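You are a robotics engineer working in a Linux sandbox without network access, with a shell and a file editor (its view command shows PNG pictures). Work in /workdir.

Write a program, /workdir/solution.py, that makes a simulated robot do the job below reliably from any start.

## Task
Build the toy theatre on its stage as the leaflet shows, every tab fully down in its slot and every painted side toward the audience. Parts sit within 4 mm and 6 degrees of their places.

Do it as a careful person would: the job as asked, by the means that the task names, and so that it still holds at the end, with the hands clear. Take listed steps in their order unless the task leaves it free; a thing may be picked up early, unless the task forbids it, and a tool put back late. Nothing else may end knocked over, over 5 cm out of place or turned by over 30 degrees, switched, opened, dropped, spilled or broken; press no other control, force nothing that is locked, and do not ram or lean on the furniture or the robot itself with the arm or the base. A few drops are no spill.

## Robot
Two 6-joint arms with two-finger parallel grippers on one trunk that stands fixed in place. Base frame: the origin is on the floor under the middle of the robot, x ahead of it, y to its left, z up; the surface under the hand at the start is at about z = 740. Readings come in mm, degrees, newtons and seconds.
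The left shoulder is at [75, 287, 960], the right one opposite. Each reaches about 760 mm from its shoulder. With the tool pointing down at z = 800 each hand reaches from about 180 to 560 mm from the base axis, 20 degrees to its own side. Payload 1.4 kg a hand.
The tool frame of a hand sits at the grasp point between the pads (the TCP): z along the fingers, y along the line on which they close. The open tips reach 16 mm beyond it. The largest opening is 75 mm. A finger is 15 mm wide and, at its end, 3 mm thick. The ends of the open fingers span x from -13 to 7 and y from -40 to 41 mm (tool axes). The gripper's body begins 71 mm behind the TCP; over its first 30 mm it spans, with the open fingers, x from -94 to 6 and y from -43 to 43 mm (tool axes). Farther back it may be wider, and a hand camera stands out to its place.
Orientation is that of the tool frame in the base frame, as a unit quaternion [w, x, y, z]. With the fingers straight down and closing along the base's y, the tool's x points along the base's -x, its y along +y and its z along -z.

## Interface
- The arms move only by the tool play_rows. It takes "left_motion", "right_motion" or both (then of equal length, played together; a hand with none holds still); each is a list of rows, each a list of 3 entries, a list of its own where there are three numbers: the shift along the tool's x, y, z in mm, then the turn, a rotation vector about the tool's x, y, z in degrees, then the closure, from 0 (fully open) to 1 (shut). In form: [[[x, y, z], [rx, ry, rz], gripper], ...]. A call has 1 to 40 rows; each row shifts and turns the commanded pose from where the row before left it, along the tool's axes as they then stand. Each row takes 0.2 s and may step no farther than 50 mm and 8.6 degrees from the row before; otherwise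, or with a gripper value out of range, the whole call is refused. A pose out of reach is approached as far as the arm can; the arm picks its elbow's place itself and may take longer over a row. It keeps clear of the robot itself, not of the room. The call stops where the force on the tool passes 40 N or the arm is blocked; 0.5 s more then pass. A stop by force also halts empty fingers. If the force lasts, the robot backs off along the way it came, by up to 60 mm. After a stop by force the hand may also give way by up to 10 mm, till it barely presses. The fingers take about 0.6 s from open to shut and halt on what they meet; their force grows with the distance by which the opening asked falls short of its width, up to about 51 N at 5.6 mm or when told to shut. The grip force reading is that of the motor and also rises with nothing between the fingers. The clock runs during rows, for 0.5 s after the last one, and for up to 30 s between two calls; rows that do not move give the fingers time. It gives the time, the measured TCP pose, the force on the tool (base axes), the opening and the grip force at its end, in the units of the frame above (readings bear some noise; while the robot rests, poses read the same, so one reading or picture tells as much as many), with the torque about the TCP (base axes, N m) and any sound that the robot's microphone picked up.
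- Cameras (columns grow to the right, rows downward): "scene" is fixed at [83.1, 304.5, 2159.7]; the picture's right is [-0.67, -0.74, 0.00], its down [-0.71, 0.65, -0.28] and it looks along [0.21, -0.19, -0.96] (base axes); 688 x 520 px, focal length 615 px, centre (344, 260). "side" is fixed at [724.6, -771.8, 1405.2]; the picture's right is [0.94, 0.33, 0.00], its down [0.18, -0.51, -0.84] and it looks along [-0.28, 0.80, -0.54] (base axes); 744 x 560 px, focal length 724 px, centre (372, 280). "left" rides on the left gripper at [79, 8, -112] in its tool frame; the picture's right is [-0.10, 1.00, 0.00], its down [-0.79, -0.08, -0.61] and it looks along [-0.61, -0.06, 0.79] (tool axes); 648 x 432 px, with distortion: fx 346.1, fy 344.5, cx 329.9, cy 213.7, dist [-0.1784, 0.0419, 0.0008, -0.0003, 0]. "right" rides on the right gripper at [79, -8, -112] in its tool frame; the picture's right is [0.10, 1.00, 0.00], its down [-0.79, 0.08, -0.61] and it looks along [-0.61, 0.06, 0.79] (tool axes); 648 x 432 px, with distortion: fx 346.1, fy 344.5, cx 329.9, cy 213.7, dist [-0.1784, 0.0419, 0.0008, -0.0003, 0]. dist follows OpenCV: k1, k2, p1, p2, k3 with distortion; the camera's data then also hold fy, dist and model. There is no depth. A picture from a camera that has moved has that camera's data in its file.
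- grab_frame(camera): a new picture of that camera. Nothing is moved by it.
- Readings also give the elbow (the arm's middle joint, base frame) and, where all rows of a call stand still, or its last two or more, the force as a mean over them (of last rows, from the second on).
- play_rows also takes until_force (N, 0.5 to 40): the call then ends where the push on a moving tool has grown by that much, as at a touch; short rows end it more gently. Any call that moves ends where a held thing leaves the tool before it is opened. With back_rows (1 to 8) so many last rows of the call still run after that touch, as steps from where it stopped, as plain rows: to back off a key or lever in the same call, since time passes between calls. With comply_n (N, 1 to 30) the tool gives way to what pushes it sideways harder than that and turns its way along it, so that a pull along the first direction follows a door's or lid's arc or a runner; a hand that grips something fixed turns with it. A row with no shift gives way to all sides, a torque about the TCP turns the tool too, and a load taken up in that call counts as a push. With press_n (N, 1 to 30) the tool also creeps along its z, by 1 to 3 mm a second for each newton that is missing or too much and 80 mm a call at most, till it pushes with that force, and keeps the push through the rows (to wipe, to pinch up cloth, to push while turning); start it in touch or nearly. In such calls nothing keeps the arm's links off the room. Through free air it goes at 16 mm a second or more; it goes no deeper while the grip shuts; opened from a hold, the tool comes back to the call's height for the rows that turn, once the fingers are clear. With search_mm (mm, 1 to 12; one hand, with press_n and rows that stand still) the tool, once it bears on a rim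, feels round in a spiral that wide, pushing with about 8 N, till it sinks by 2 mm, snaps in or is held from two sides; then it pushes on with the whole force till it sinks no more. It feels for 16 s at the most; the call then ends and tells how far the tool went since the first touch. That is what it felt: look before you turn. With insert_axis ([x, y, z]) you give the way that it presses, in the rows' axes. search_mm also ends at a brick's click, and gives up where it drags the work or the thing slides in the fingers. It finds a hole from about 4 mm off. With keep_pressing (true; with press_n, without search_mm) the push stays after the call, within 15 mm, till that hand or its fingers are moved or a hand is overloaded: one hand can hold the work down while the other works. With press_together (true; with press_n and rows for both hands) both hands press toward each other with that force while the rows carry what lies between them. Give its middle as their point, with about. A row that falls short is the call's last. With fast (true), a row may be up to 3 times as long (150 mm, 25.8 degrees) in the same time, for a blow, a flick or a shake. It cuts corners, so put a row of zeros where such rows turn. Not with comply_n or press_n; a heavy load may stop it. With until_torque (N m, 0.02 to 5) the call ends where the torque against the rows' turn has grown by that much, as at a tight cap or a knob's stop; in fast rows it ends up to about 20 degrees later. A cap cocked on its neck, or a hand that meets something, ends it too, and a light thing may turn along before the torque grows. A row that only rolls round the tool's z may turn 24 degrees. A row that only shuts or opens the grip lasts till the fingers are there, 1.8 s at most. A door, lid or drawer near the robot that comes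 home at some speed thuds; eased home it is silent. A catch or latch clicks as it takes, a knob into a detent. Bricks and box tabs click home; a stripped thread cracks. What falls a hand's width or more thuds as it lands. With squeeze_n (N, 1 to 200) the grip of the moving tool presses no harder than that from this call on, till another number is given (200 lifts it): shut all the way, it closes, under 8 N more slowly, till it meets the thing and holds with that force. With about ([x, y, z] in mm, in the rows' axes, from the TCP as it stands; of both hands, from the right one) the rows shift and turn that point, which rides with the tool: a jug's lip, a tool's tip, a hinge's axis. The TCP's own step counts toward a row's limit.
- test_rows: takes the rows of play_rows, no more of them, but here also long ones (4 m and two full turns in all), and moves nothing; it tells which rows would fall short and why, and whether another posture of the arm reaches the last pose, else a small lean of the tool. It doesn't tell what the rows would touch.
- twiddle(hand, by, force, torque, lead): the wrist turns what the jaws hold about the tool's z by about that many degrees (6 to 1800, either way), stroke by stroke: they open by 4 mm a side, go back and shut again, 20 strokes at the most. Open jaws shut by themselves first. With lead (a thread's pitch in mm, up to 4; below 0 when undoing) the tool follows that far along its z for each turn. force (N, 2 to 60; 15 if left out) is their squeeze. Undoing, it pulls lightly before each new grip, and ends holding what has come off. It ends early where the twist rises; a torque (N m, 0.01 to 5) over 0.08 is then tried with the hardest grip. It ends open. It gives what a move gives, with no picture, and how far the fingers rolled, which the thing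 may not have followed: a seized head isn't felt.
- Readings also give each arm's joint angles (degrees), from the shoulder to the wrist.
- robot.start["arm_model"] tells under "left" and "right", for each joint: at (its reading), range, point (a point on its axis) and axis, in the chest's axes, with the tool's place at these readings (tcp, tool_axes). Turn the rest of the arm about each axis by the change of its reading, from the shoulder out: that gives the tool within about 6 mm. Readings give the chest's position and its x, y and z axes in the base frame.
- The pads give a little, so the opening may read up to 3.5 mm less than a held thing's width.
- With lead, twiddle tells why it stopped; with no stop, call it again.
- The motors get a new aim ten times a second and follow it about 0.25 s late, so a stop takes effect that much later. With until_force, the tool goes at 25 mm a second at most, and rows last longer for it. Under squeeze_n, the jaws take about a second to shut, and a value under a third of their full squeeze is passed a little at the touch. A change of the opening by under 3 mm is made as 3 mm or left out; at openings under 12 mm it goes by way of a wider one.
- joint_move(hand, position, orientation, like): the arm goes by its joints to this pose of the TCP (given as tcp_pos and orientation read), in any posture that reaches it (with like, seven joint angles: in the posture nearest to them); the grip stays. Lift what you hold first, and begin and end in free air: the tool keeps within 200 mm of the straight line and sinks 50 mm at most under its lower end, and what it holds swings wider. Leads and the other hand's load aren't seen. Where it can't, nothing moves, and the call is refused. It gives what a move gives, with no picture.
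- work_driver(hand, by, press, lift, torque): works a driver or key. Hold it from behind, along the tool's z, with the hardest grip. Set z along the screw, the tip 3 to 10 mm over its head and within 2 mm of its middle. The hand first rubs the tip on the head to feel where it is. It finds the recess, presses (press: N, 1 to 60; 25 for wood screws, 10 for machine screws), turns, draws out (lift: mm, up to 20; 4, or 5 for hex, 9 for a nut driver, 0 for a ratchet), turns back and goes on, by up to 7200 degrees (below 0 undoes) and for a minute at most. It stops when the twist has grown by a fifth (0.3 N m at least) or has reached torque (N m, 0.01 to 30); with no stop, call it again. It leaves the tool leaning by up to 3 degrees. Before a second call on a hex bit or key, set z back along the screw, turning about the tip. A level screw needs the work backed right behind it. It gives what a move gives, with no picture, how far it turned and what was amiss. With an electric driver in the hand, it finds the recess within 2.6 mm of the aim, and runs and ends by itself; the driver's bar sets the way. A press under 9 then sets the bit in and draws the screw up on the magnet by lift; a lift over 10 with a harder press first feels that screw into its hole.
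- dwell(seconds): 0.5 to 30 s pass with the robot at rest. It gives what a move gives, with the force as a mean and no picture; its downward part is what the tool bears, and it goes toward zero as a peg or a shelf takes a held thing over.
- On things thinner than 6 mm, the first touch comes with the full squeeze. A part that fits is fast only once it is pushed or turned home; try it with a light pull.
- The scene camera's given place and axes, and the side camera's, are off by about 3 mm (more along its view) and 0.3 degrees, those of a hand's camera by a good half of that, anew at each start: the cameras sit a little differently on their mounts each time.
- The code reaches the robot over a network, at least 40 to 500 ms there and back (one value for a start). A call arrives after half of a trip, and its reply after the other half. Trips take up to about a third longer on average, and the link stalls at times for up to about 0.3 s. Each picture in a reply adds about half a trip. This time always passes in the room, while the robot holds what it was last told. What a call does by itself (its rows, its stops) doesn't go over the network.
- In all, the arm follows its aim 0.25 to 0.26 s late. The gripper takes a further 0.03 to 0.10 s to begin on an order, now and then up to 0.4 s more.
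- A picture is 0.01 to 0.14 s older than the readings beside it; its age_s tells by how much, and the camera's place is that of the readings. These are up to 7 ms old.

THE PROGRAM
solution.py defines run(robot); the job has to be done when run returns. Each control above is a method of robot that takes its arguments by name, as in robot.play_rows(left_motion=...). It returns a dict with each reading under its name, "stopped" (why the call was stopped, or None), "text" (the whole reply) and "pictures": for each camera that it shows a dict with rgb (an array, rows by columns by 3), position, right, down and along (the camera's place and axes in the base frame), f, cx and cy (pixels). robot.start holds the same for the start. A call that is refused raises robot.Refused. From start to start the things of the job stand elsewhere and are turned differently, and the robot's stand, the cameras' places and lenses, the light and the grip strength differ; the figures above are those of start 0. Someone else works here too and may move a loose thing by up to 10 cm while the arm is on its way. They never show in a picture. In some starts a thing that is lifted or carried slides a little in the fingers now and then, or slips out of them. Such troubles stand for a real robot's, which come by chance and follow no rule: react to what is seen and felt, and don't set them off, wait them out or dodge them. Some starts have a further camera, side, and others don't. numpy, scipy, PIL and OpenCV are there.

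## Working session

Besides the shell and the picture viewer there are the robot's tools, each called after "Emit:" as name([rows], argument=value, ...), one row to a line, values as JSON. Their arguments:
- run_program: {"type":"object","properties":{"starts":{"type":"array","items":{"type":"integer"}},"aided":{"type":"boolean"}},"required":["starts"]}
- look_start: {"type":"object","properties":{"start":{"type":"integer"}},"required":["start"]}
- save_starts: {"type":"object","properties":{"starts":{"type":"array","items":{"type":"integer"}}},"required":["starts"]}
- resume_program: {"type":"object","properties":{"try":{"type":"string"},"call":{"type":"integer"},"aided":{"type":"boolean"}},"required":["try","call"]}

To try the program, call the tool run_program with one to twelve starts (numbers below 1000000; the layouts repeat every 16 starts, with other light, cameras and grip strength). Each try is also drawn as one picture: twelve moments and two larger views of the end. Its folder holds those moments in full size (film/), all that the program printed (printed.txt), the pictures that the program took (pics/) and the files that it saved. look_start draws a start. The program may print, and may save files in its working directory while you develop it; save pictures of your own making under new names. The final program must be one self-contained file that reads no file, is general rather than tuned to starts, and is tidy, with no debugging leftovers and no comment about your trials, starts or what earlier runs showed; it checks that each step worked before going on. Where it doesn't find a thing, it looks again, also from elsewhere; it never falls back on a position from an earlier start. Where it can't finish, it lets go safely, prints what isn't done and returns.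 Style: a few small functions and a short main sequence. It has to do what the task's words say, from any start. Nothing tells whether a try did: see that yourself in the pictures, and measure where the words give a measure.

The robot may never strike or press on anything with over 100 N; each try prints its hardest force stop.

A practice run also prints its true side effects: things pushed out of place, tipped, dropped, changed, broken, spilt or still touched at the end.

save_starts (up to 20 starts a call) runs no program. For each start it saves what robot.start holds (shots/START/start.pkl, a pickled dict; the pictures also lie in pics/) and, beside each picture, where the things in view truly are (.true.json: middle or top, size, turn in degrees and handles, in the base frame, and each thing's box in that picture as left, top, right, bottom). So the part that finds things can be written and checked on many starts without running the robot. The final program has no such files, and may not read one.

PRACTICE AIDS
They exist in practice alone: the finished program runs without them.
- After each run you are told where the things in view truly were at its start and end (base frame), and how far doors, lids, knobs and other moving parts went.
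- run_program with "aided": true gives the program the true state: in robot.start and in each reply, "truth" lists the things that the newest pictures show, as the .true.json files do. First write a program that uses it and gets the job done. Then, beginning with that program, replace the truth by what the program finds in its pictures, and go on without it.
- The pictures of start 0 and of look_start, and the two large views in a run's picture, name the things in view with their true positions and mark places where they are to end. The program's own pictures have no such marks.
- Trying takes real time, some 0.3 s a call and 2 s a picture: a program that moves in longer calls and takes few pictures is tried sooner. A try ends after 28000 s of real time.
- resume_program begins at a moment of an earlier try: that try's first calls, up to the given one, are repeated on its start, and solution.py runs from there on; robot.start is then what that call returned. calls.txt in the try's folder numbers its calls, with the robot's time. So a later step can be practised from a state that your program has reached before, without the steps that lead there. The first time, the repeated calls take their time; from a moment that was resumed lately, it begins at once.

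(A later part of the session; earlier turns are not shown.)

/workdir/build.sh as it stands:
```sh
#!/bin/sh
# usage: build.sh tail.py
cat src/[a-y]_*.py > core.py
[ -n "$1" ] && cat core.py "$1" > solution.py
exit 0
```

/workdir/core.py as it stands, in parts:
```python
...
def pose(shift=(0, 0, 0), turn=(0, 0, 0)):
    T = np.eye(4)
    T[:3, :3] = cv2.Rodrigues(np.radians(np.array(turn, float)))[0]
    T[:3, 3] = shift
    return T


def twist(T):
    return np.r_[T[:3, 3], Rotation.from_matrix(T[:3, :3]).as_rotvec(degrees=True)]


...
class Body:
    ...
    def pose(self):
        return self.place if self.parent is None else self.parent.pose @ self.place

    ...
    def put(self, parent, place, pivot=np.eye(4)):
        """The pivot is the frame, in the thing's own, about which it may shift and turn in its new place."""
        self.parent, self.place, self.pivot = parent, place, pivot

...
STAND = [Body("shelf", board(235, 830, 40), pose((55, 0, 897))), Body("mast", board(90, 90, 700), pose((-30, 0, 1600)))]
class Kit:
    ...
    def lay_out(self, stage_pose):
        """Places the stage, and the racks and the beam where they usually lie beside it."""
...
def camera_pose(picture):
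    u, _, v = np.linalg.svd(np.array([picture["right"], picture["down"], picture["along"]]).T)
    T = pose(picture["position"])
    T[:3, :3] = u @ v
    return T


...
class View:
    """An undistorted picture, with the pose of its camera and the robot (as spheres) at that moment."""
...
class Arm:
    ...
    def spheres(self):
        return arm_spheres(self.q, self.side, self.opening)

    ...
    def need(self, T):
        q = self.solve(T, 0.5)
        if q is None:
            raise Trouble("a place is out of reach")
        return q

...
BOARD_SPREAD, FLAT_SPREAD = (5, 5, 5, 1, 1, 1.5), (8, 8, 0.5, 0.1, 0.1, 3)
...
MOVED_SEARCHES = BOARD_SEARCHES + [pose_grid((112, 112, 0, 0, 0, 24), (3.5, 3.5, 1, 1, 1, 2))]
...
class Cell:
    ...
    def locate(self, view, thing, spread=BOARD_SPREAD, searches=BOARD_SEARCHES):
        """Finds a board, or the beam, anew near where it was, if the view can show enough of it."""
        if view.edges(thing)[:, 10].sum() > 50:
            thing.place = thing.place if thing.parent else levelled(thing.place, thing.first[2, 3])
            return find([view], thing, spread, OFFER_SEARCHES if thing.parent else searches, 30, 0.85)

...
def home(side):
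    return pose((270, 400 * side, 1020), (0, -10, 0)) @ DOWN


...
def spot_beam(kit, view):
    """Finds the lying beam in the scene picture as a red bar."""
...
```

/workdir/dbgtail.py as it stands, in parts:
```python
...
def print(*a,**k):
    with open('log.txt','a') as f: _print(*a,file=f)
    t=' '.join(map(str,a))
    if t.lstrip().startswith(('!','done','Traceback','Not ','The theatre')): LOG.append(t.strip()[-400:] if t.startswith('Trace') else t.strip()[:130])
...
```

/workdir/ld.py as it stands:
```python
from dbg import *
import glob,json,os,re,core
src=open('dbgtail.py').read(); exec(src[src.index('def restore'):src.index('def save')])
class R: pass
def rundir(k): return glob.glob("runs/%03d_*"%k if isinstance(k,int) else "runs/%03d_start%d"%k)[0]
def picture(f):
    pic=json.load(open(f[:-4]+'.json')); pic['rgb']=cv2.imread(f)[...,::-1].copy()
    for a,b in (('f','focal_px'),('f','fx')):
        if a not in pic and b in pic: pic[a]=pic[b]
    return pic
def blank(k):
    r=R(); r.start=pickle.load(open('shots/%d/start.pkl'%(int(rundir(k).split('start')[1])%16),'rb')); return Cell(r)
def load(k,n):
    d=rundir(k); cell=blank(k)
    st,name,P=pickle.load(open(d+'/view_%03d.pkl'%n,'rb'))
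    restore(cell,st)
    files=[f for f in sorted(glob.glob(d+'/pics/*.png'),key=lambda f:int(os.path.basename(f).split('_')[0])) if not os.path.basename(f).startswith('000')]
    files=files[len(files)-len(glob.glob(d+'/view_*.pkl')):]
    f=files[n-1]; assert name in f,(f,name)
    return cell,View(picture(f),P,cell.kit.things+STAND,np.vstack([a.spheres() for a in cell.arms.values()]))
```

```bash
cd /workdir && ls runs/039_start155 runs/039_start155/film && ls runs/039_start155/pics | wc -l && ls runs/039_start155/pics | tail -8 && cat stats.py | head -50; cat facing.py
```

```text
runs/039_start155:
calls.txt
film
film.png
pics
printed.txt
solution.py

runs/039_start155/film:
00_0s.png
01_54s.png
02_117s.png
03_222s.png
04_340s.png
05_548s.png
06_851s.png
07_1061s.png
08_1305s.png
09_1615s.png
10_1833s.png
11_2027s.png
334
631_left.json
631_left.png
648_left.json
648_left.png
651_scene.json
651_scene.png
652_scene.json
652_scene.png
import sys,glob,re,numpy as np
for d in sorted(glob.glob('runs/%s_*'%sys.argv[1])):
    print(d); cur=None; rows=[]
    L=open(d+'/log.txt').read().split('\n'); out=[]; first=False
    for l in L:
        if l.startswith('== '): cur=l[3:].split(' t')[0]
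        if l.startswith('   insert'): out.append([cur,0,0,0,[]]); first=True
        if not out: continue
        if l.startswith('   released'): out[-1][4].append('R' if 'True' in l else 'R!'); out.append(['',0,0,0,[]])
        if l.strip().startswith('rub'): out[-1][2]+=1
        m=re.match(r'\s+fit v(\d+) (.*?) n(\d+) ([\d.]+) .*mv\[(.*)\]',l)
        if m and out[-1][0] and m[2][:4]==cur[:4]:
            v=np.array(m[5].split(),float); out[-1][1]+=1
            if np.abs(v[:3]).max()>(5.5 if first else 3) or np.abs(v[3:]).max()>3: out[-1][4].append('v%s:%s(%.0f,%.0f,%.0f°)%s'%(m[1],'f' if first else '',v[1],v[2],v[3],m[4]))
            first=False
    print('  ',' | '.join('%s w%d r%d %s'%(o[0][:4] if ' ' not in o[0] else o[0][0]+o[0].split()[1][:3],o[1]-1,o[2],' '.join(x for x in o[4] if x!='R')) for o in out if o[0]))
from ld import *
import re,sys
for d in sorted(glob.glob('runs/%s_*'%sys.argv[1])):
    k=(int(d[5:8]),int(d.split('start')[1])); m=re.findall(r'fit v(\d+) crest',open(d+'/log.txt').read())
    if m:
        cell,v=load(k,int(m[0])); cell.anchor(v,cell.kit.stage); print(k[1],'%.2f'%swags(v,cell.kit.beam.pose),end=' | ')
```

View /workdir/runs/039_start168/film.png

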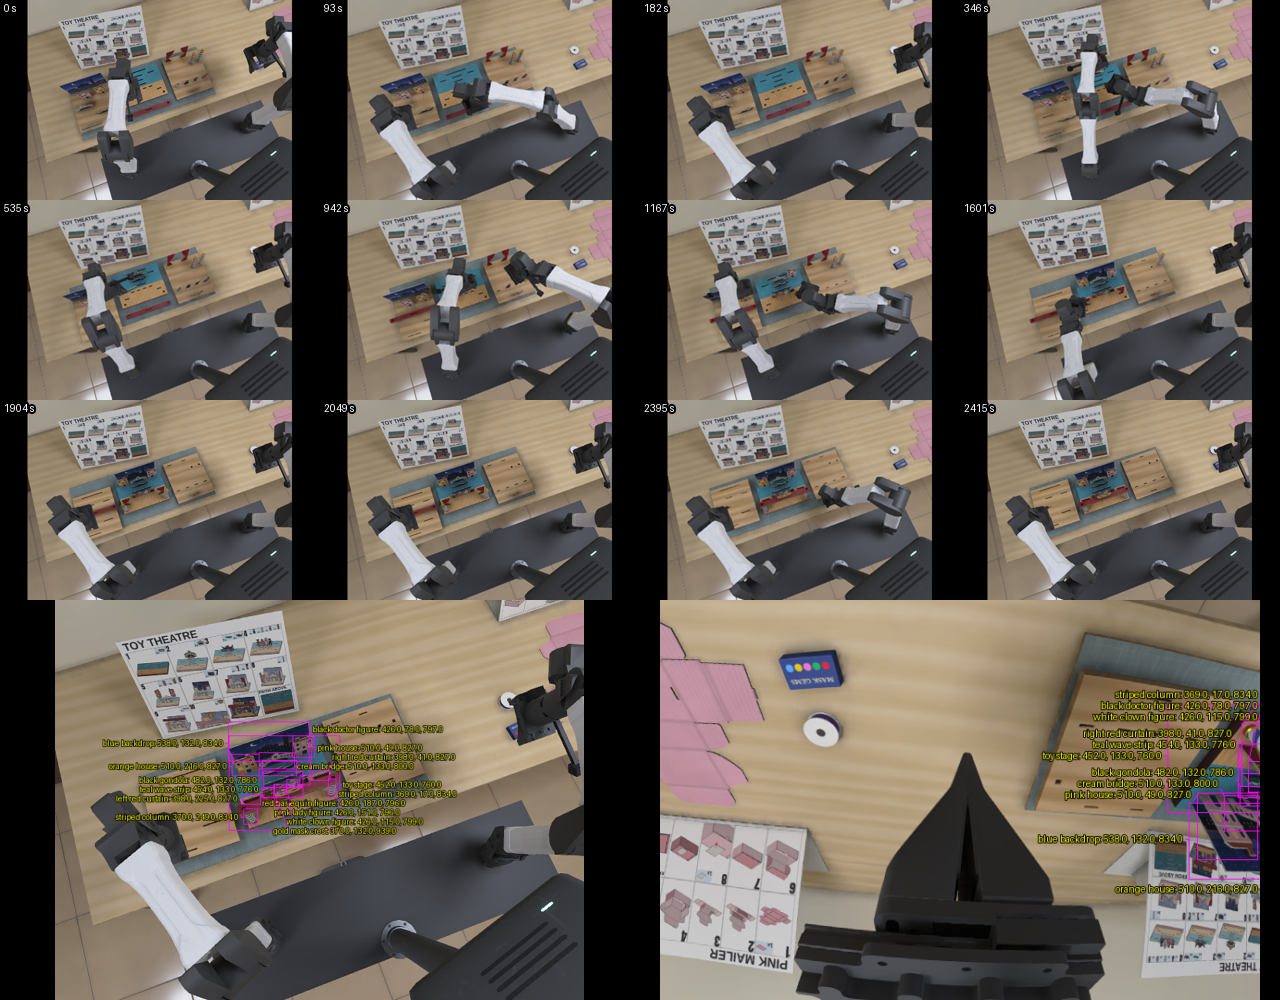

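```bash
cd /workdir && cat > ends039.py <<'EOF'
import numpy as np
names='bridge gondola wave harl lady clown doctor orange pink backdrop Lcur Rcur crest Lcol Rcol'.split()
nom=np.array([(58,0,800),(30,0,786),(2,0,776),(-26,54,796),(-26,18,796),(-26,-18,799),(-26,-54,797),(58,84,827),(58,-84,827),(86,0,834),(-54,92,827),(-54,-92,827),(-82,0,939),(-82,116,834),(-82,-116,834)],float)
D={155:((439,112,-90),"497 112 800 469 111 786 441 111 776 413 166 796 413 130 796 413 94 799 412 57 797 497 196 827 500 28 827 525 111 834 385 204 827 385 21 827 357 111 939 357 228 834 356 -4 834"),
157:((431,18,-91),"489 17 800 461 17 786 433 18 776 405 73 796 405 36 796 405 0 799 404 -36 797 490 101 827 487 -66 827 517 17 834 378 111 827 375 -73 827 349 20 939 351 136 834 347 -96 834"),
158:((386,22,-89),"443 23 800 416 22 786 388 22 776 359 76 796 360 39 796 360 3 799 360 -33 797 443 106 827 445 -61 827 474 23 834 330 113 827 333 -70 827 304 21 939 302 137 834 305 -95 834"),
159:((377,71,-89),"435 71 800 407 70 786 379 70 776 350 124 796 350 88 796 351 52 799 352 15 797 433 156 827 433 -12 827 463 72 834 322 162 827 325 -22 827 295 69 939 293 185 834 297 -47 834"),
160:((458,39,-91),"516 38 800 488 37 786 460 38 776 433 93 796 432 57 796 432 21 799 431 -16 797 517 121 827 515 -47 827 546 38 834 405 131 827 406 -52 827 376 40 939 378 156 834 374 -76 834"),
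162:((490,-4,-90),"548 -4 800 520 -4 786 492 -5 776 464 50 796 464 14 796 464 -22 799 464 -59 797 545 80 827 551 -88 827 576 -4 834 436 88 827 436 -95 827 408 -3 939 408 112 834 408 -120 834"),
163:((392,112,-89),"450 113 800 422 112 786 394 113 776 365 166 796 365 129 796 366 94 799 366 58 797 449 197 827 454 29 827 478 113 834 337 204 827 339 20 827 310 112 939 309 227 834 311 -5 834"),
165:((446,-85,-90),"504 -85 800 476 -85 786 448 -85 776 420 -31 796 420 -68 796 420 -103 799 420 -139 797 506 -1 827 507 -169 827 532 -85 834 392 7 827 392 -176 827 364 -83 939 364 32 834 364 -200 834"),
167:((452,153,-90),"510 153 800 482 152 786 454 152 776 426 207 796 426 170 796 426 134 799 426 98 797 509 237 827 510 69 827 538 153 834 397 244 827 398 61 827 370 151 939 369 268 834 371 36 834"),
168:((452,133,-90),"510 133 800 482 132 786 454 133 776 426 187 796 426 151 796 426 115 799 426 78 797 510 216 827 510 49 827 538 132 834 398 225 827 398 41 827 370 132 939 370 249 834 369 17 834"),
170:((491,49,-88),"549 51 800 521 49 786 492 49 776 463 103 796 464 66 796 465 30 799 466 -6 797 546 135 827 551 -33 827 579 52 834 432 140 827 443 -44 827 409 47 939 405 163 834 412 -69 834"),
172:((499,107,-86),"556 110 800 529 108 786 500 107 776 469 158 796 471 123 796 474 86 799 476 50 797 551 194 827 566 27 827 584 112 834 439 195 827 451 12 827 416 101 939 409 217 834 425 -15 834")}
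for k,((x,y,a),s) in D.items():
    P=np.array(s.split(),float).reshape(-1,3); best=None
    for t in np.arange(-.5,.51,.05):
        r=np.radians(a+90+t); R=np.array([[np.cos(r),-np.sin(r)],[np.sin(r),np.cos(r)]])
        e=np.c_[(P[:,:2]-(x,y))@R-nom[:,:2],P[:,2]-nom[:,2]]; n=np.linalg.norm(e,axis=1)
        if best is None or (n**2).sum()<best[0]: best=((n**2).sum(),n,e)
    _,n,e=best; o=np.argsort(-n)[:3]
    print(k,'max dz',abs(e[:,2]).max(),' '.join('%s %.1f'%(names[i],n[i]) for i in o))
EOF
python3 ends039.py; for s in 155 168 172; do ls runs/039_start$s/pics | grep png | tail -14 | tr '\n' ' '; echo; done
```

```text
155 max dz 0.0 pink 3.0 doctor 1.4 crest 1.0
157 max dz 0.0 pink 1.1 harl 1.1 Lcur 0.6
158 max dz 0.0 backdrop 2.0 bridge 1.0 doctor 1.0
159 max dz 0.0 pink 3.3 doctor 1.6 gondola 1.5
160 max dz 0.0 Rcur 3.1 backdrop 2.0 gondola 1.6
162 max dz 0.0 pink 2.7 orange 2.7 crest 1.3
163 max dz 0.0 pink 3.0 lady 1.0 crest 1.0
165 max dz 0.0 pink 3.2 orange 1.8 crest 1.8
167 max dz 0.0 crest 1.4 gondola 1.2 wave 1.0
168 max dz 0.0 crest 1.1 doctor 1.0 gondola 0.9
170 max dz 0.0 Rcur 3.0 Lcur 2.2 backdrop 2.1
172 max dz 0.0 pink 3.3 doctor 1.6 bridge 1.4
590_right.png 596_left.png 601_left.png 603_left.png 613_left.png 614_right.png 618_left.png 619_right.png 625_left.png 626_right.png 631_left.png 648_left.png 651_scene.png 652_scene.png 
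767_left.png 772_left.png 783_left.png 784_right.png 788_left.png 789_right.png 795_left.png 796_right.png 801_left.png 826_left.png 830_right.png 851_right.png 854_scene.png 855_scene.png 
765_left.png 766_right.png 772_left.png 797_left.png 801_left.png 826_left.png 828_left.png 854_left.png 858_right.png 883_right.png 885_right.png 909_right.png 912_scene.png 913_scene.png 
```

```bash
cd /workdir && cat > mont039.py <<'EOF'
import glob,json,numpy as np,cv2,sys
from ends039 import D
tiles=[]
for k,((x,y,a),s) in D.items():
    files=sorted(glob.glob('runs/039_start%d/pics/*.png'%k),key=lambda f:int(f.split('/')[-1].split('_')[0]))
    best=None
    for f in files[-30:]:
        if 'scene' in f or 'side' in f: continue
        j=json.load(open(f[:-3]+'json')); j=j.get('camera',j)
        p=np.array(j['position']); 
        t=np.array((x-110,y,900))-p; d=np.linalg.norm(t); u=t/d
        sc=u@np.array(j['along'])*2+u[0]
        if u[0]>0.5 and u@np.array(j['along'])>0.85 and p[2]>880: best=f
    im=cv2.imread(best); cv2.putText(im,'%d %s'%(k,best.split('/')[-1]),(5,25),0,0.8,(0,255,255),2); tiles.append(im)
for i in (0,1):
    t=tiles[6*i:6*i+6]; cv2.imwrite('v/m039_%d.png'%i,np.vstack([np.hstack(t[j:j+2]) for j in (0,2,4)]))
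EOF
python3 mont039.py | tail -1; cat runs/039_start155/pics/614_right.json
```

```text
172 max dz 0.0 pink 3.3 doctor 1.6 bridge 1.4
{"position": [116.6, 66.1, 1208.1], "right": [0.251, 0.8767, 0.4105], "down": [0.4455, -0.4811, 0.7551], "along": [0.8595, -0.0066, -0.5112], "f": 346.1, "cx": 329.9, "cy": 213.7, "fy": 344.5, "dist": [-0.1784, 0.0419, 0.0008, -0.0003, 0], "model": "radial", "age_s": 0.045}
```

View /workdir/v/m039_0.png

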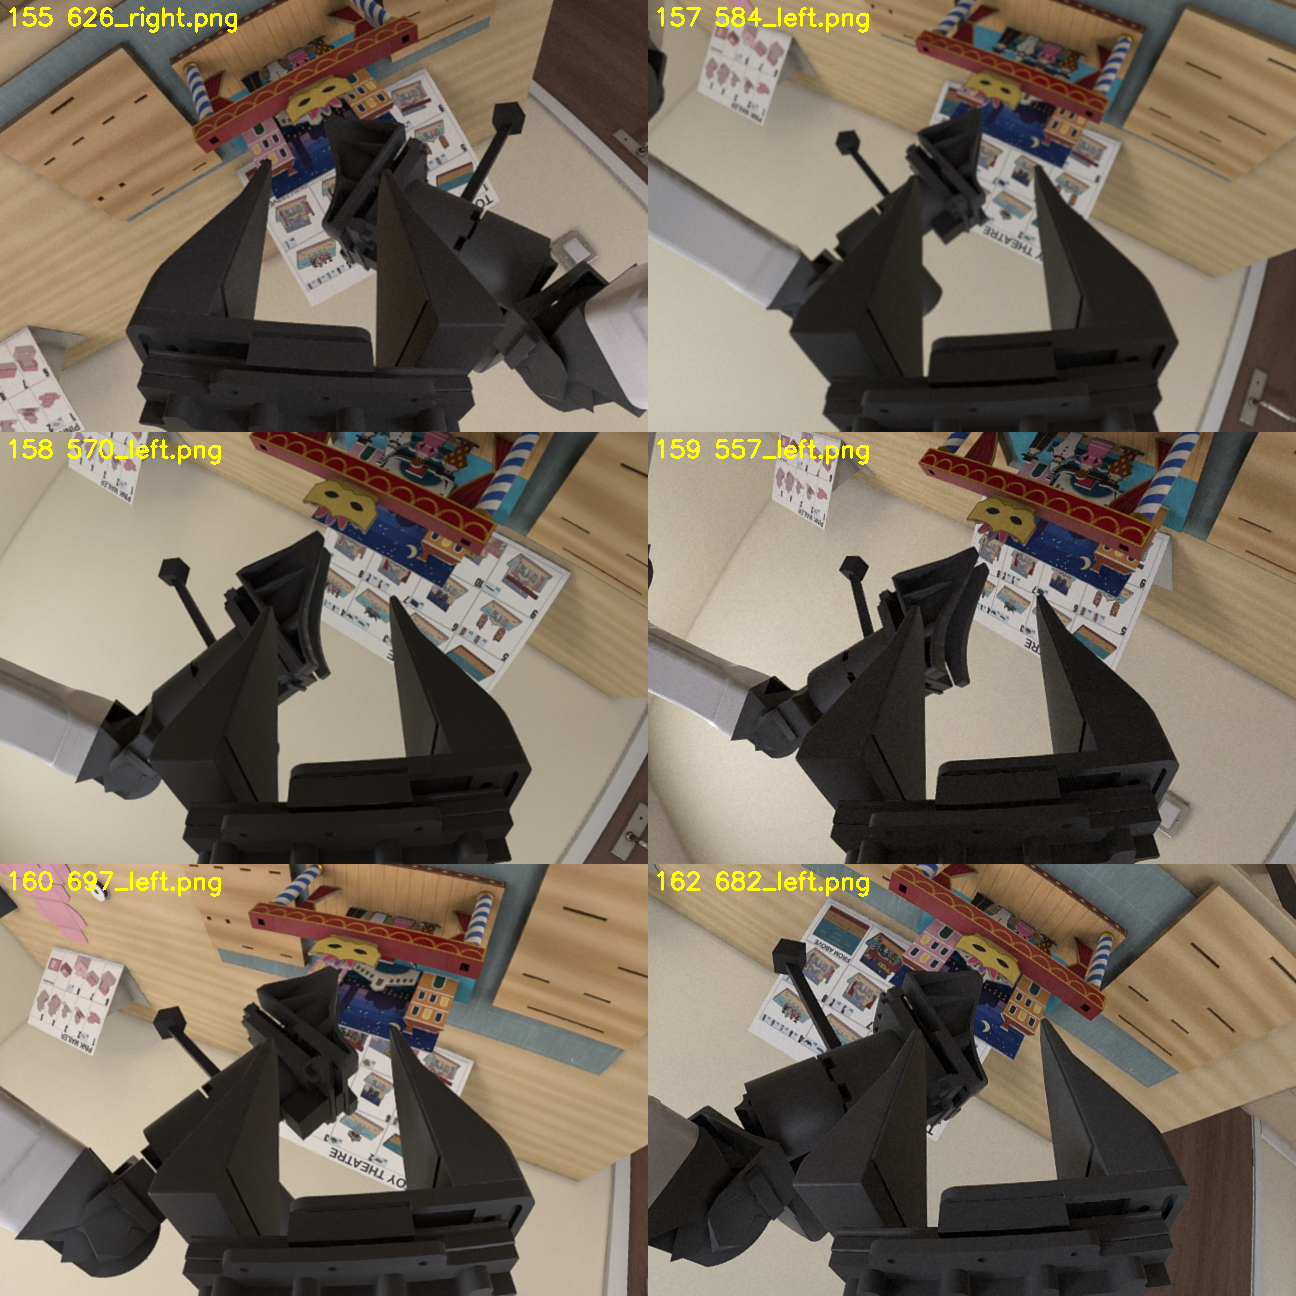

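View /workdir/v/m039_1.png

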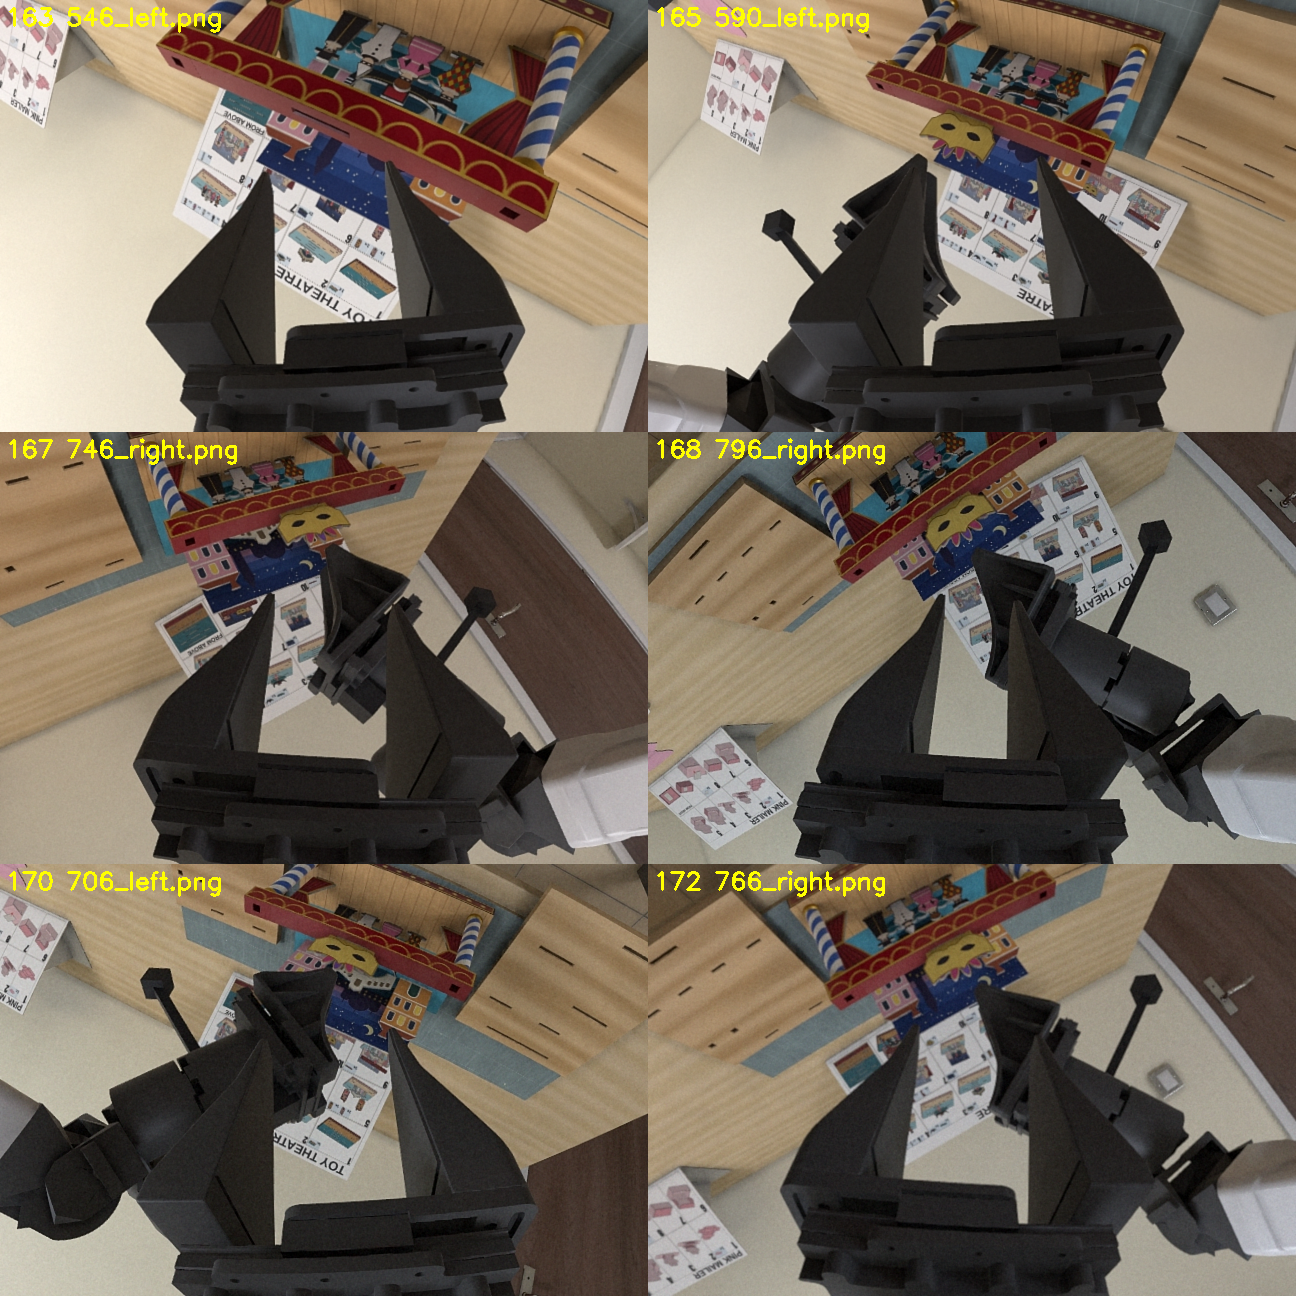

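```bash
cd /workdir && sed -n 1,5p runs/039_start168/calls.txt | cut -c1-250; awk '{print}' runs/039_start168/calls.txt | grep -n "grab_frame" | awk -F'[: ]+' '{print}' | sed -n '/ 1[89][0-9][0-9]/p;/ 20[0-9][0-9]/p' | cut -c1-120 | head -60; ls runs/039_start168/pics | grep png | sort -n | tail -48 | tr '\n' ' '
```

```text
1 2.5 s play_rows
2 3.2 s joint_move
3 6.8 s play_rows
4 7.6 s joint_move
5 7.6 s grab_frame
613:613 1814.7 s grab_frame
624:624 1847.5 s grab_frame
625:625 1847.6 s grab_frame
630:630 1904.1 s grab_frame
632:632 1909.8 s grab_frame
638:638 1954.0 s grab_frame
639:639 1955.6 s grab_frame
641:641 1962.8 s grab_frame
643:643 1982.5 s grab_frame
644:644 1999.1 s grab_frame
645:645 2000.5 s grab_frame
647:647 2006.2 s grab_frame
653:653 2047.1 s grab_frame
654:654 2048.7 s grab_frame
656:656 2054.4 s grab_frame
658:658 2079.4 s grab_frame
682_left.png 688_scene.png 690_left.png 696_scene.png 697_scene.png 699_left.png 701_left.png 702_scene.png 703_scene.png 705_left.png 711_scene.png 712_scene.png 714_left.png 716_left.png 725_left.png 726_right.png 728_left.png 729_right.png 731_left.png 732_right.png 734_left.png 735_right.png 737_left.png 738_right.png 744_left.png 745_right.png 747_left.png 748_right.png 751_left.png 752_right.png 754_left.png 755_right.png 761_left.png 762_right.png 767_left.png 772_left.png 783_left.png 784_right.png 788_left.png 789_right.png 795_left.png 796_right.png 801_left.png 826_left.png 830_right.png 851_right.png 854_scene.png 855_scene.png 
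```

```bash
cd /workdir && cat ld.py; cat tail0.py | head -150
```

```text
from dbg import *
import glob,json,os,re,core
src=open('dbgtail.py').read(); exec(src[src.index('def restore'):src.index('def save')])
class R: pass
def rundir(k): return glob.glob("runs/%03d_*"%k if isinstance(k,int) else "runs/%03d_start%d"%k)[0]
def picture(f):
    pic=json.load(open(f[:-4]+'.json')); pic['rgb']=cv2.imread(f)[...,::-1].copy()
    for a,b in (('f','focal_px'),('f','fx')):
        if a not in pic and b in pic: pic[a]=pic[b]
    return pic
def blank(k):
    r=R(); r.start=pickle.load(open('shots/%d/start.pkl'%(int(rundir(k).split('start')[1])%16),'rb')); return Cell(r)
def load(k,n):
    d=rundir(k); cell=blank(k)
    st,name,P=pickle.load(open(d+'/view_%03d.pkl'%n,'rb'))
    restore(cell,st)
    files=[f for f in sorted(glob.glob(d+'/pics/*.png'),key=lambda f:int(os.path.basename(f).split('_')[0])) if not os.path.basename(f).startswith('000')]
    files=files[len(files)-len(glob.glob(d+'/view_*.pkl')):]
    f=files[n-1]; assert name in f,(f,name)
    return cell,View(picture(f),P,cell.kit.things+STAND,np.vstack([a.spheres() for a in cell.arms.values()]))
```

```bash
cd /workdir && python3 - <<'EOF'
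import cv2,numpy as np
fs='688_scene 690_left 699_left 701_left 705_left 714_left'.split()
t=[]
for f in fs:
    im=cv2.imread('runs/039_start168/pics/%s.png'%f)
    if 'scene' in f: im=cv2.resize(im[110:326,100:424],(648,432),interpolation=cv2.INTER_CUBIC)
    cv2.putText(im,f,(5,425),0,0.8,(0,255,255),2); t.append(im)
cv2.imwrite('v/b168.png',np.vstack([np.hstack(t[j:j+2]) for j in (0,2,4)]))
EOF
cat dbgtail.py; cat mk.py; cat tail0.py
```

```text
# ================= DEBUG
import pickle, time, traceback, base64, sys
np.set_printoptions(precision=1,suppress=True,linewidth=200)
_print=print; LOG=[]
def print(*a,**k):
    with open('log.txt','a') as f: _print(*a,file=f)
    t=' '.join(map(str,a))
    if t.lstrip().startswith(('!','done','Traceback','Not ','The theatre')): LOG.append(t.strip()[-400:] if t.startswith('Trace') else t.strip()[:130])
class Counter:
    def __init__(s,r,n0=0): s._r=r; s.n=n0; s.start=r.start; s.Refused=r.Refused; s.t=0; s.pics=0; s.last=None
    def __getattr__(s,k):
        f=getattr(s._r,k)
        def g(**kw):
            r=f(**kw); s.n+=1; s.t=r.get('time',s.t); s.pics+=k=='grab_frame'; s.last=r
            if r.get('stopped'): print('   !stopped c%d'%s.n,k,r['stopped'][:120])
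            for key in r:
                if 'out of reach' in key or 'sound' in key or 'heard' in key: print('   ! c%d'%s.n,key[:80],str(r[key])[:80])
            return r
        return g
def _overlay(view,bodies,scale=1.0,gain=1.3):
    im=cv2.resize(np.clip(view.image*gain,0,255).astype('u1'),None,fx=scale,fy=scale,interpolation=cv2.INTER_CUBIC)[...,::-1].copy()
    for b in bodies:
        s=view.edges(b)
        if not len(s): continue
        T=inv(view.pose)@b.pose; m,n,ok=view.measure(T,s,2); p=view.project(apply(T,s[:,:3])); e=np.abs(((p-m)*n).sum(1))
        for (u,v),o,ee in zip(p,ok,e):
            cv2.circle(im,(int(((u+.5)*scale-.5)*16),int(((v+.5)*scale-.5)*16)),10,(0,255,0) if o and ee<.8 else (0,0,255) if o else (255,0,255),-1,cv2.LINE_AA,4)
    return im
T0=time.time(); D={'cell':None,'k':0,'pic':0}
ARMKEYS=('offsets','trim','way','eye','command','asked','motors','opening','aim','landings')
def state(cell):
    kit=cell.kit; idx=lambda p: None if p is None else ('arm',p.side) if isinstance(p,Arm) else ('thing',kit.things.index(p))
    return dict(call=cell.robot.n,things=[(idx(t.parent),t.place,t.first,t.pivot) for t in kit.things],scene_error=cell.scene_error,pulled={kit.things.index(t):p for t,p in cell.pulled.items()},
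        arms={s:{k:getattr(a,k) for k in ARMKEYS} for s,a in cell.arms.items()})
def restore(cell,st):
    kit=cell.kit; kit.lay_out(st['things'][0][2]); cell.scene_error=st['scene_error']; cell.pulled={kit.things[i]:p for i,p in st.get('pulled',{}).items()}
    for t,(par,place,first,pivot) in zip(kit.things,st['things']):
        t.put(None if par is None else cell.arms[par[1]] if par[0]=='arm' else kit.things[par[1]],place,pivot); t.first=first
    for s,a in cell.arms.items():
        for k,v in st['arms'][s].items(): setattr(a,k,v)
        a.adjust(a.offsets,a.eye)
def save(tag):
    cell=D['cell']; pickle.dump(state(cell),open('st_%03d_%s.pkl'%(cell.robot.n,tag.replace(' ','_')),'wb'))
def wrap(name,after=None,before=None,cls=None):
    if not cls and name not in globals(): return
    f=getattr(cls,name) if cls else globals()[name]
    def g(*a,**k):
        if before: before(*a)
        r=f(*a,**k)
        if after: after(r,*a)
        return r
    g.__name__=name
    setattr(cls,name,g) if cls else globals().__setitem__(name,g)
    for i,s in enumerate(STEPS):
        if s[0] is f: STEPS[i]=(g,*s[1:])
_view=Cell.view
def view_(self,arm=None):
    D['cell']=self; v=_view(self,arm); D['pic']+=1; v.n=D['pic']
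    pickle.dump((state(self),arm.name if arm else 'scene',v.pose),open('view_%03d.pkl'%v.n,'wb')); return v
Cell.view=view_
_find=find
def find(views,body,*a):
    p0=body.place; board=body in D['cell'].kit.boards
    try:
        fit=_find(views,body,*a)
        if board: print('       loc v%d %s n%d %.2f at%s'%(views[-1].n,body.name,fit.count,fit.share,twist(inv(body.first)@body.place)))
        else: print('     fit v%d %s n%d %.2f mv%s'%(views[-1].n,body.name[:8],fit.count,fit.share,twist(inv(p0)@body.place)))
        return fit
    except Trouble:
        print('   !find failed v%d'%views[-1].n,body.name); raise
def stamp(): r=D['cell'].robot; return 't%.0f c%d p%d r%.0f'%(r.t,r.n,r.pics,time.time()-T0)
def gname(G): return 'pinch(%.0f,%.0f) z=(%.2f,%.2f,%.2f)'%(*apply(G,(-1,0,5))[1:],*G[:3,2])
wrap('set_part',before=lambda cell,part: seated(cell.kit,part) or (save(part.name),print('== %s %s'%(part.name,stamp()))))
wrap('review',before=lambda cell: (save('review'),print('== review',stamp())))
wrap('straighten',before=lambda cell,p: (save('straighten'),print('== straighten',stamp())),after=lambda r,cell,p: print('   straightened'))
wrap('overhang',after=lambda r,*a: print('   !overhang' if abs(r)>=5.5 else '   overhang',r))
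wrap('take_post',after=lambda r,*a: print('       post %.2f'%r))
wrap('pull_near',before=lambda cell,part,*a: (save('pull '+part.name),print('== pull %s %s'%(part.parent.name,stamp()))))
wrap('push_back',before=lambda cell,b: (save('push '+b.name),print('== push %s %s'%(b.name,stamp()))))
wrap('press_home',before=lambda cell,part: print('   !press',part.name,stamp()))
wrap('pick',before=lambda cell,part,st: print('   pick %s %s %s cost %.1f %s open %d'%(part.name,stamp(),st[0].arm.name,st[0].cost,gname(st[0].grip),st[0].opening)))
wrap('set_beam',before=lambda cell,part: save('setbeam'))
wrap('insert',before=lambda cell,arm,part,holder,slot: print('   insert',stamp(),holder.name,slot[:3,3]))
wrap('tab_error',after=lambda r,part,seat: print('       tab %.2f h %.1f'%r,twist(inv(seat)@part.pose@pose((0,0,-TAB)))))
wrap('look_again',before=lambda cell,part: print('   %slook again'%('!'*int(part.unseen)),part.name,stamp()))
wrap('release',after=lambda r,cell,arm,part,holder,slot: print('   released',part.name,seated(cell.kit,part),twist(inv(slot)@part.place)))
wrap('grip',cls=Arm,after=lambda r,a,o: print('       grip',o,a.opening))
wrap("rub",cls=Arm,after=lambda r,a,o: print("       rub",o))
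wrap('shove',cls=Arm,after=lambda r,a,T,d: print('       shove %.0f'%d,stamp(),(a.pose-T)[:3,3]))
wrap('sighting',after=lambda r,cell,arm,thing: r is None and print('   no sighting',arm.name,thing.name,D['pic']))
wrap('calibrate',after=lambda r,cell: (save('cal'),print('cal',stamp(),twist(cell.kit.stage.place),[a.offsets for a in cell.arms.values()])))
wrap('inspect_beam',after=lambda r,cell: print('beam',stamp(),twist(inv(cell.kit.stage.first)@cell.kit.beam.place)))
wrap('spot_beam',after=lambda r,kit,view: print('       spot',twist(inv(kit.stage.first)@kit.beam.place)))
_init=Trouble.__init__
def init_(self,*a): _init(self,*a); print('   !TROUBLE',*a,D['cell'] and stamp(),[f.name for f in traceback.extract_stack()[:-1] if len(f.name)>1][-5:])
Trouble.__init__=init_
_run=run
def run(robot):
    try: main(robot); print('done',stamp()); save('end')
    except Exception: print(traceback.format_exc())
    _print('\n'.join(LOG[:4]+LOG[4:][-4:]))
def main(robot): _run(Counter(robot))
"""mk.py tail [state.pkl]: builds solution.py, with a saved state embedded for resume_program"""
import sys,base64,subprocess
s=open('dbgtail.py').read()
if len(sys.argv)>2:
    s+='STATE=%r\n'%base64.b64encode(open(sys.argv[2],'rb').read()).decode()
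    s+='''def resumed(robot):
    st=pickle.loads(base64.b64decode(STATE)); r=Counter(robot,st['call']); r.start=dict(robot.start); r.start.update(START)
    r.start['pictures']={k:dict(v,rgb=np.zeros((432,648,3),'u1')) for k,v in START['pictures'].items()}
    cell=Cell(r); restore(cell,st); D['cell']=cell; return cell
'''
    import pickle,json,glob,os,numpy as np
    d=os.path.dirname(sys.argv[2]); st=pickle.load(open('shots/%d/start.pkl'%(int(d.split('start')[1])%16),'rb'))
    keep={k:v for k,v in st.items() if k.startswith(('left_','right_','arm_model'))}
    keep['pictures']={n:{k:v for k,v in st['pictures'][n].items() if k!='rgb'} for n in ('left','right')}
    s+='START=pickle.loads(base64.b64decode(%r))\n'%base64.b64encode(pickle.dumps(keep)).decode()
open('tail.py','w').write(s+open(sys.argv[1]).read()); subprocess.run(['./build.sh','tail.py'])
```

View /workdir/v/b168.png

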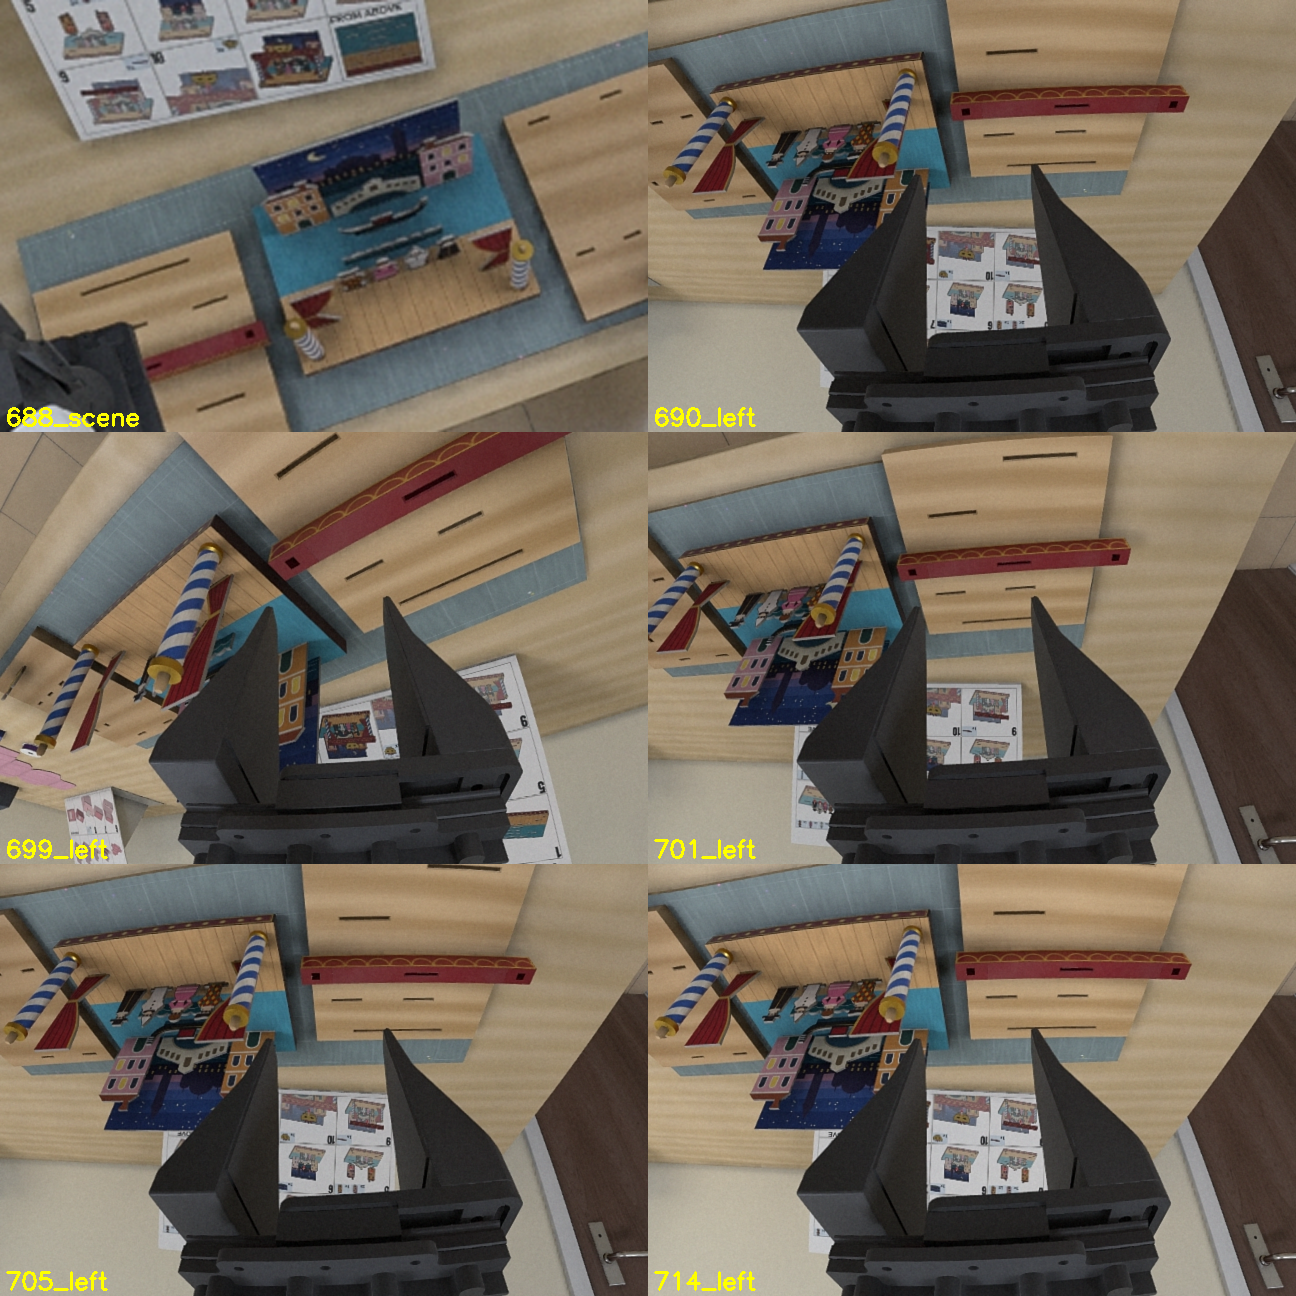

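```bash
cd /workdir && cat > t103.py <<'EOF'
from ld import *
np.set_printoptions(precision=1,suppress=True,linewidth=200)
d='runs/039_start168/pics/'
cell=blank((39,168)); kit=cell.kit
kit.lay_out(pose((484,132,771)))
for a in cell.arms.values():
    a.q=a.need(home(a.side)); a.pose=home(a.side); a.opening=29
sp=np.vstack([a.spheres() for a in cell.arms.values()])
for n,p in kit.parts.items():
    if n not in('beam','crest'): p.put(*p.goal)
kit.beam.put(None,pose((0,0,0)))
for f in ('688','697','703','712'):
    pic=picture(d+f+'_scene.png'); v=View(pic,camera_pose(pic),kit.things+STAND,sp)
    for t in kit.boards:
        cell.locate(v,t,FLAT_SPREAD,MOVED_SEARCHES)
    spot_beam(kit,v)
    print(f,[twist(t.place)[[0,1,5]] for t in kit.boards],twist(kit.beam.place), 'rel rack',twist(inv(kit.racks[1].place)@kit.beam.place))
EOF
python3 t103.py
```

```text
688 [array([453.3, 134.5,  -0.4]), array([413.4, 414.4,  -1. ]), array([ 437.3, -147.9,    0.7])] [420. 316. 766.   0.   0.   6.] rel rack [  8.3 -98.3  -0.    0.    0.    7. ]
697 [array([453.3, 134.5,  -0.4]), array([413.4, 414.4,  -1. ]), array([ 435.6, -146.5,    0.8])] [420. 316. 766.   0.   0.   6.] rel rack [  8.3 -98.3  -0.    0.    0.    7. ]
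703 [array([453.4, 134.5,  -0.3]), array([413.4, 414.4,  -1. ]), array([ 435.6, -146.5,    0.8])] [420. 316. 766.   0.   0.   6.] rel rack [  8.3 -98.3  -0.    0.    0.    7. ]
712 [array([453.3, 134.5,  -0.4]), array([413.4, 414.4,  -1. ]), array([ 435.7, -146.5,    0.8])] [416. 324. 766.   0.   0.   3.] rel rack [  4.2 -90.3  -0.    0.    0.    4. ]
```

```bash
cd /workdir && cat mc.py; cat mc2.py | head -40; grep -n "== pull\|shove\|TROUBLE\|loc v[0-9]* stage" runs/038_start146/log.txt | sed -n 1,40p | cut -c1-160 | grep -v "loc v" 
```

```text
"""mc.py seed0 count [layouts]: planner-only runs with random offsets"""
from dbg import *
import fake,core,sys,traceback
fake.fake()
def play(self,commands,**o):
    self.motors=commands[-1]-self.offsets; self.opening=self.asked; self.adjust(self.offsets,self.eye)
Arm.play=play
Cell.route=lambda s,arm,T,o:[arm.need(T)]
core.post_watcher=lambda *a:None; core.inspect_beam=lambda c:None; core.looks=lambda c,p:iter([1]); core.faces_away=lambda *a:False
def settle(self,T):
    self.need(raised(T,10)); self.play([self.need(T)]); self.aim=T,np.zeros(6),np.zeros(6)
Arm.settle=settle
L=list(map(int,sys.argv[3:])) or range(16)
for seed in range(int(sys.argv[1]),int(sys.argv[1])+int(sys.argv[2])):
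    li=L[seed%len(L)]; rng=np.random.default_rng(seed); t=time.time()
    cell=fake.make(li,tuple(np.array(fake.LAY[li])+rng.normal(0,(7,9)))); kit=cell.kit
    R=pose(kit.stage.place[:3,3])@turn_z(rng.normal(0,1.8))@pose(-kit.stage.place[:3,3]); b=R@pose((-rng.uniform(-2,6),0,0))@kit.beam.place; kit.lay_out(R@kit.stage.place); kit.lay_beam(b)
    for a in cell.arms.values():
        a.offsets=rng.normal(0,(1.8,1,0.8,2.8,2.3,2.3)); a.play([joints(home(a.side),a.side)[0]])
    out=[]; o=core.next_move; pk=core.pick
    def pick(cell,part,st):
        c=st[0].cost+st[1].cost
        if c>19: out.append('%s:%.0f'%(part.name,c))
        pk(cell,part,st)
    core.pick=pick
    for f,*ns in [s for s in STEPS if len(s)>1]:
        ps=[kit.parts[n] for n in ns]; p=ps[0]; b=p.parent; x0=b and b.place[0,3]
        try:
            getattr(core,f.__name__)(cell,*ps)
            if f is pull_near and x0-b.place[0,3]>1:
                out.append('[%s %.0f>%.0f]'%(b.name[0],x0,b.place[0,3])); b.place=pose((rng.uniform(-2,6),rng.normal(0,2),0))@b.place@turn_z(rng.normal(0,0.7))
        except Trouble as e:
            out.append('\n   !!%s %s: %s %s'%(f.__name__,p.name,e,[fr.name for fr in traceback.extract_tb(e.__traceback__)][2:]))
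            import copy; pickle.dump((f.__name__,ns,cell.kit,{k:(a.offsets,a.motors) for k,a in cell.arms.items()},{cell.kit.things.index(k):v for k,v in cell.pulled.items()}),open('bench/mc_%d_%s.pkl'%(seed,p.name[:4]),'wb')) if not any(isinstance(t.parent,Arm) for t in kit.things) else None
            if f is not pull_near: p.put(*kit.goal(p))
            for a in cell.arms.values(): a.play([joints(home(a.side),a.side)[0]])
    core.pick=pk
    for b in cell.pulled:
        try: push_back(cell,b)
        except Trouble as e: out.append('\n   !!push %s'%e)
    bd=kit.parts['backdrop']
    if best_grip(cell,bd,bd.pose,bd.pose)[1] is None: out.append('!!nostraighten')
    print(seed,'L%d'%li,' '.join(out),'%.0fs'%(time.time()-t),flush=True)
"""mc.py seed0 count [layouts]: planner-only runs with random offsets"""
from dbg import *
import fake,core,sys,traceback
fake.fake()
def play(self,commands,**o):
    self.motors=commands[-1]-self.offsets; self.opening=self.asked; self.adjust(self.offsets,self.eye)
Arm.play=play
Cell.route=lambda s,arm,T,o:[arm.need(T)]
core.post_watcher=lambda *a:None; core.inspect_beam=lambda c:None; core.looks=lambda c,p:iter([1]); core.faces_away=lambda *a:False
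def settle(self,T):
    self.need(raised(T,10)); self.play([self.need(T)]); self.aim=T,np.zeros(6),np.zeros(6)
Arm.settle=settle
L=list(map(int,sys.argv[3:])) or range(16)
for seed in range(int(sys.argv[1]),int(sys.argv[1])+int(sys.argv[2])):
    li=L[seed%len(L)]; rng=np.random.default_rng(seed); t=time.time()
    xy=rng.uniform((375,-90),(535,160)) if seed<5000 else rng.uniform((445,-90),(500,-30))
    while True:
        bx=max(rng.uniform(-210,-150),200-xy[0]); by=rng.uniform(-170,170)
        if (bx<-203 or bx>-190) and (abs(by)<25 or bx<-176): break
    fake.BEAMS[li]=(bx,by,bx<-192)
    cell=fake.make(li,tuple(xy)); kit=cell.kit
    R=pose(kit.stage.place[:3,3])@turn_z(rng.normal(0,1.8))@pose(-kit.stage.place[:3,3]); b=R@kit.beam.place; kit.lay_out(R@kit.stage.place); kit.lay_beam(b)
    for a in cell.arms.values():
        a.offsets=rng.normal(0,(1.8,1,0.8,2.8,2.3,2.3)); a.play([joints(home(a.side),a.side)[0]])
    out=[]; o=core.next_move; pk=core.pick
    def pick(cell,part,st):
        c=st[0].cost+st[1].cost
        if c>19: out.append('%s:%.0f'%(part.name,c))
        pk(cell,part,st)
    core.pick=pick
    for f,*ns in [s for s in STEPS if len(s)>1]:
        ps=[kit.parts[n] for n in ns]; p=ps[0]; b=p.parent; x0=b and b.place[0,3]
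        try:
            getattr(core,f.__name__)(cell,*ps)
            if f is pull_near and x0-b.place[0,3]>1:
                out.append('[%s %.0f>%.0f]'%(b.name[0],x0,b.place[0,3])); b.place=pose((rng.uniform(-2,6),rng.normal(0,2),0))@b.place@turn_z(rng.normal(0,0.7))
        except Trouble as e:
            out.append('\n   !!%s %s: %s %s'%(f.__name__,p.name,e,[fr.name for fr in traceback.extract_tb(e.__traceback__)][2:]))
            import copy; pickle.dump((f.__name__,ns,cell.kit,{k:(a.offsets,a.motors) for k,a in cell.arms.items()},{cell.kit.things.index(k):v for k,v in cell.pulled.items()}),open('bench/mc_%d_%s.pkl'%(seed,p.name[:4]),'wb')) if not any(isinstance(t.parent,Arm) for t in kit.things) else None
            if f is not pull_near: p.put(*kit.goal(p))
16:== pull right rack t162 c43 p17 r189
18:       shove -54 t208 c69 p18 r259 [-46.3  -1.7   0.5]
24:== pull left rack t224 c75 p19 r277
26:       shove -79 t271 c107 p20 r356 [-73.3   0.7   0.6]
107:== pull stage t572 c196 p42 r843
114:       shove -42 t696 c239 p45 r978 [-38.2  -0.4   0.3]
```

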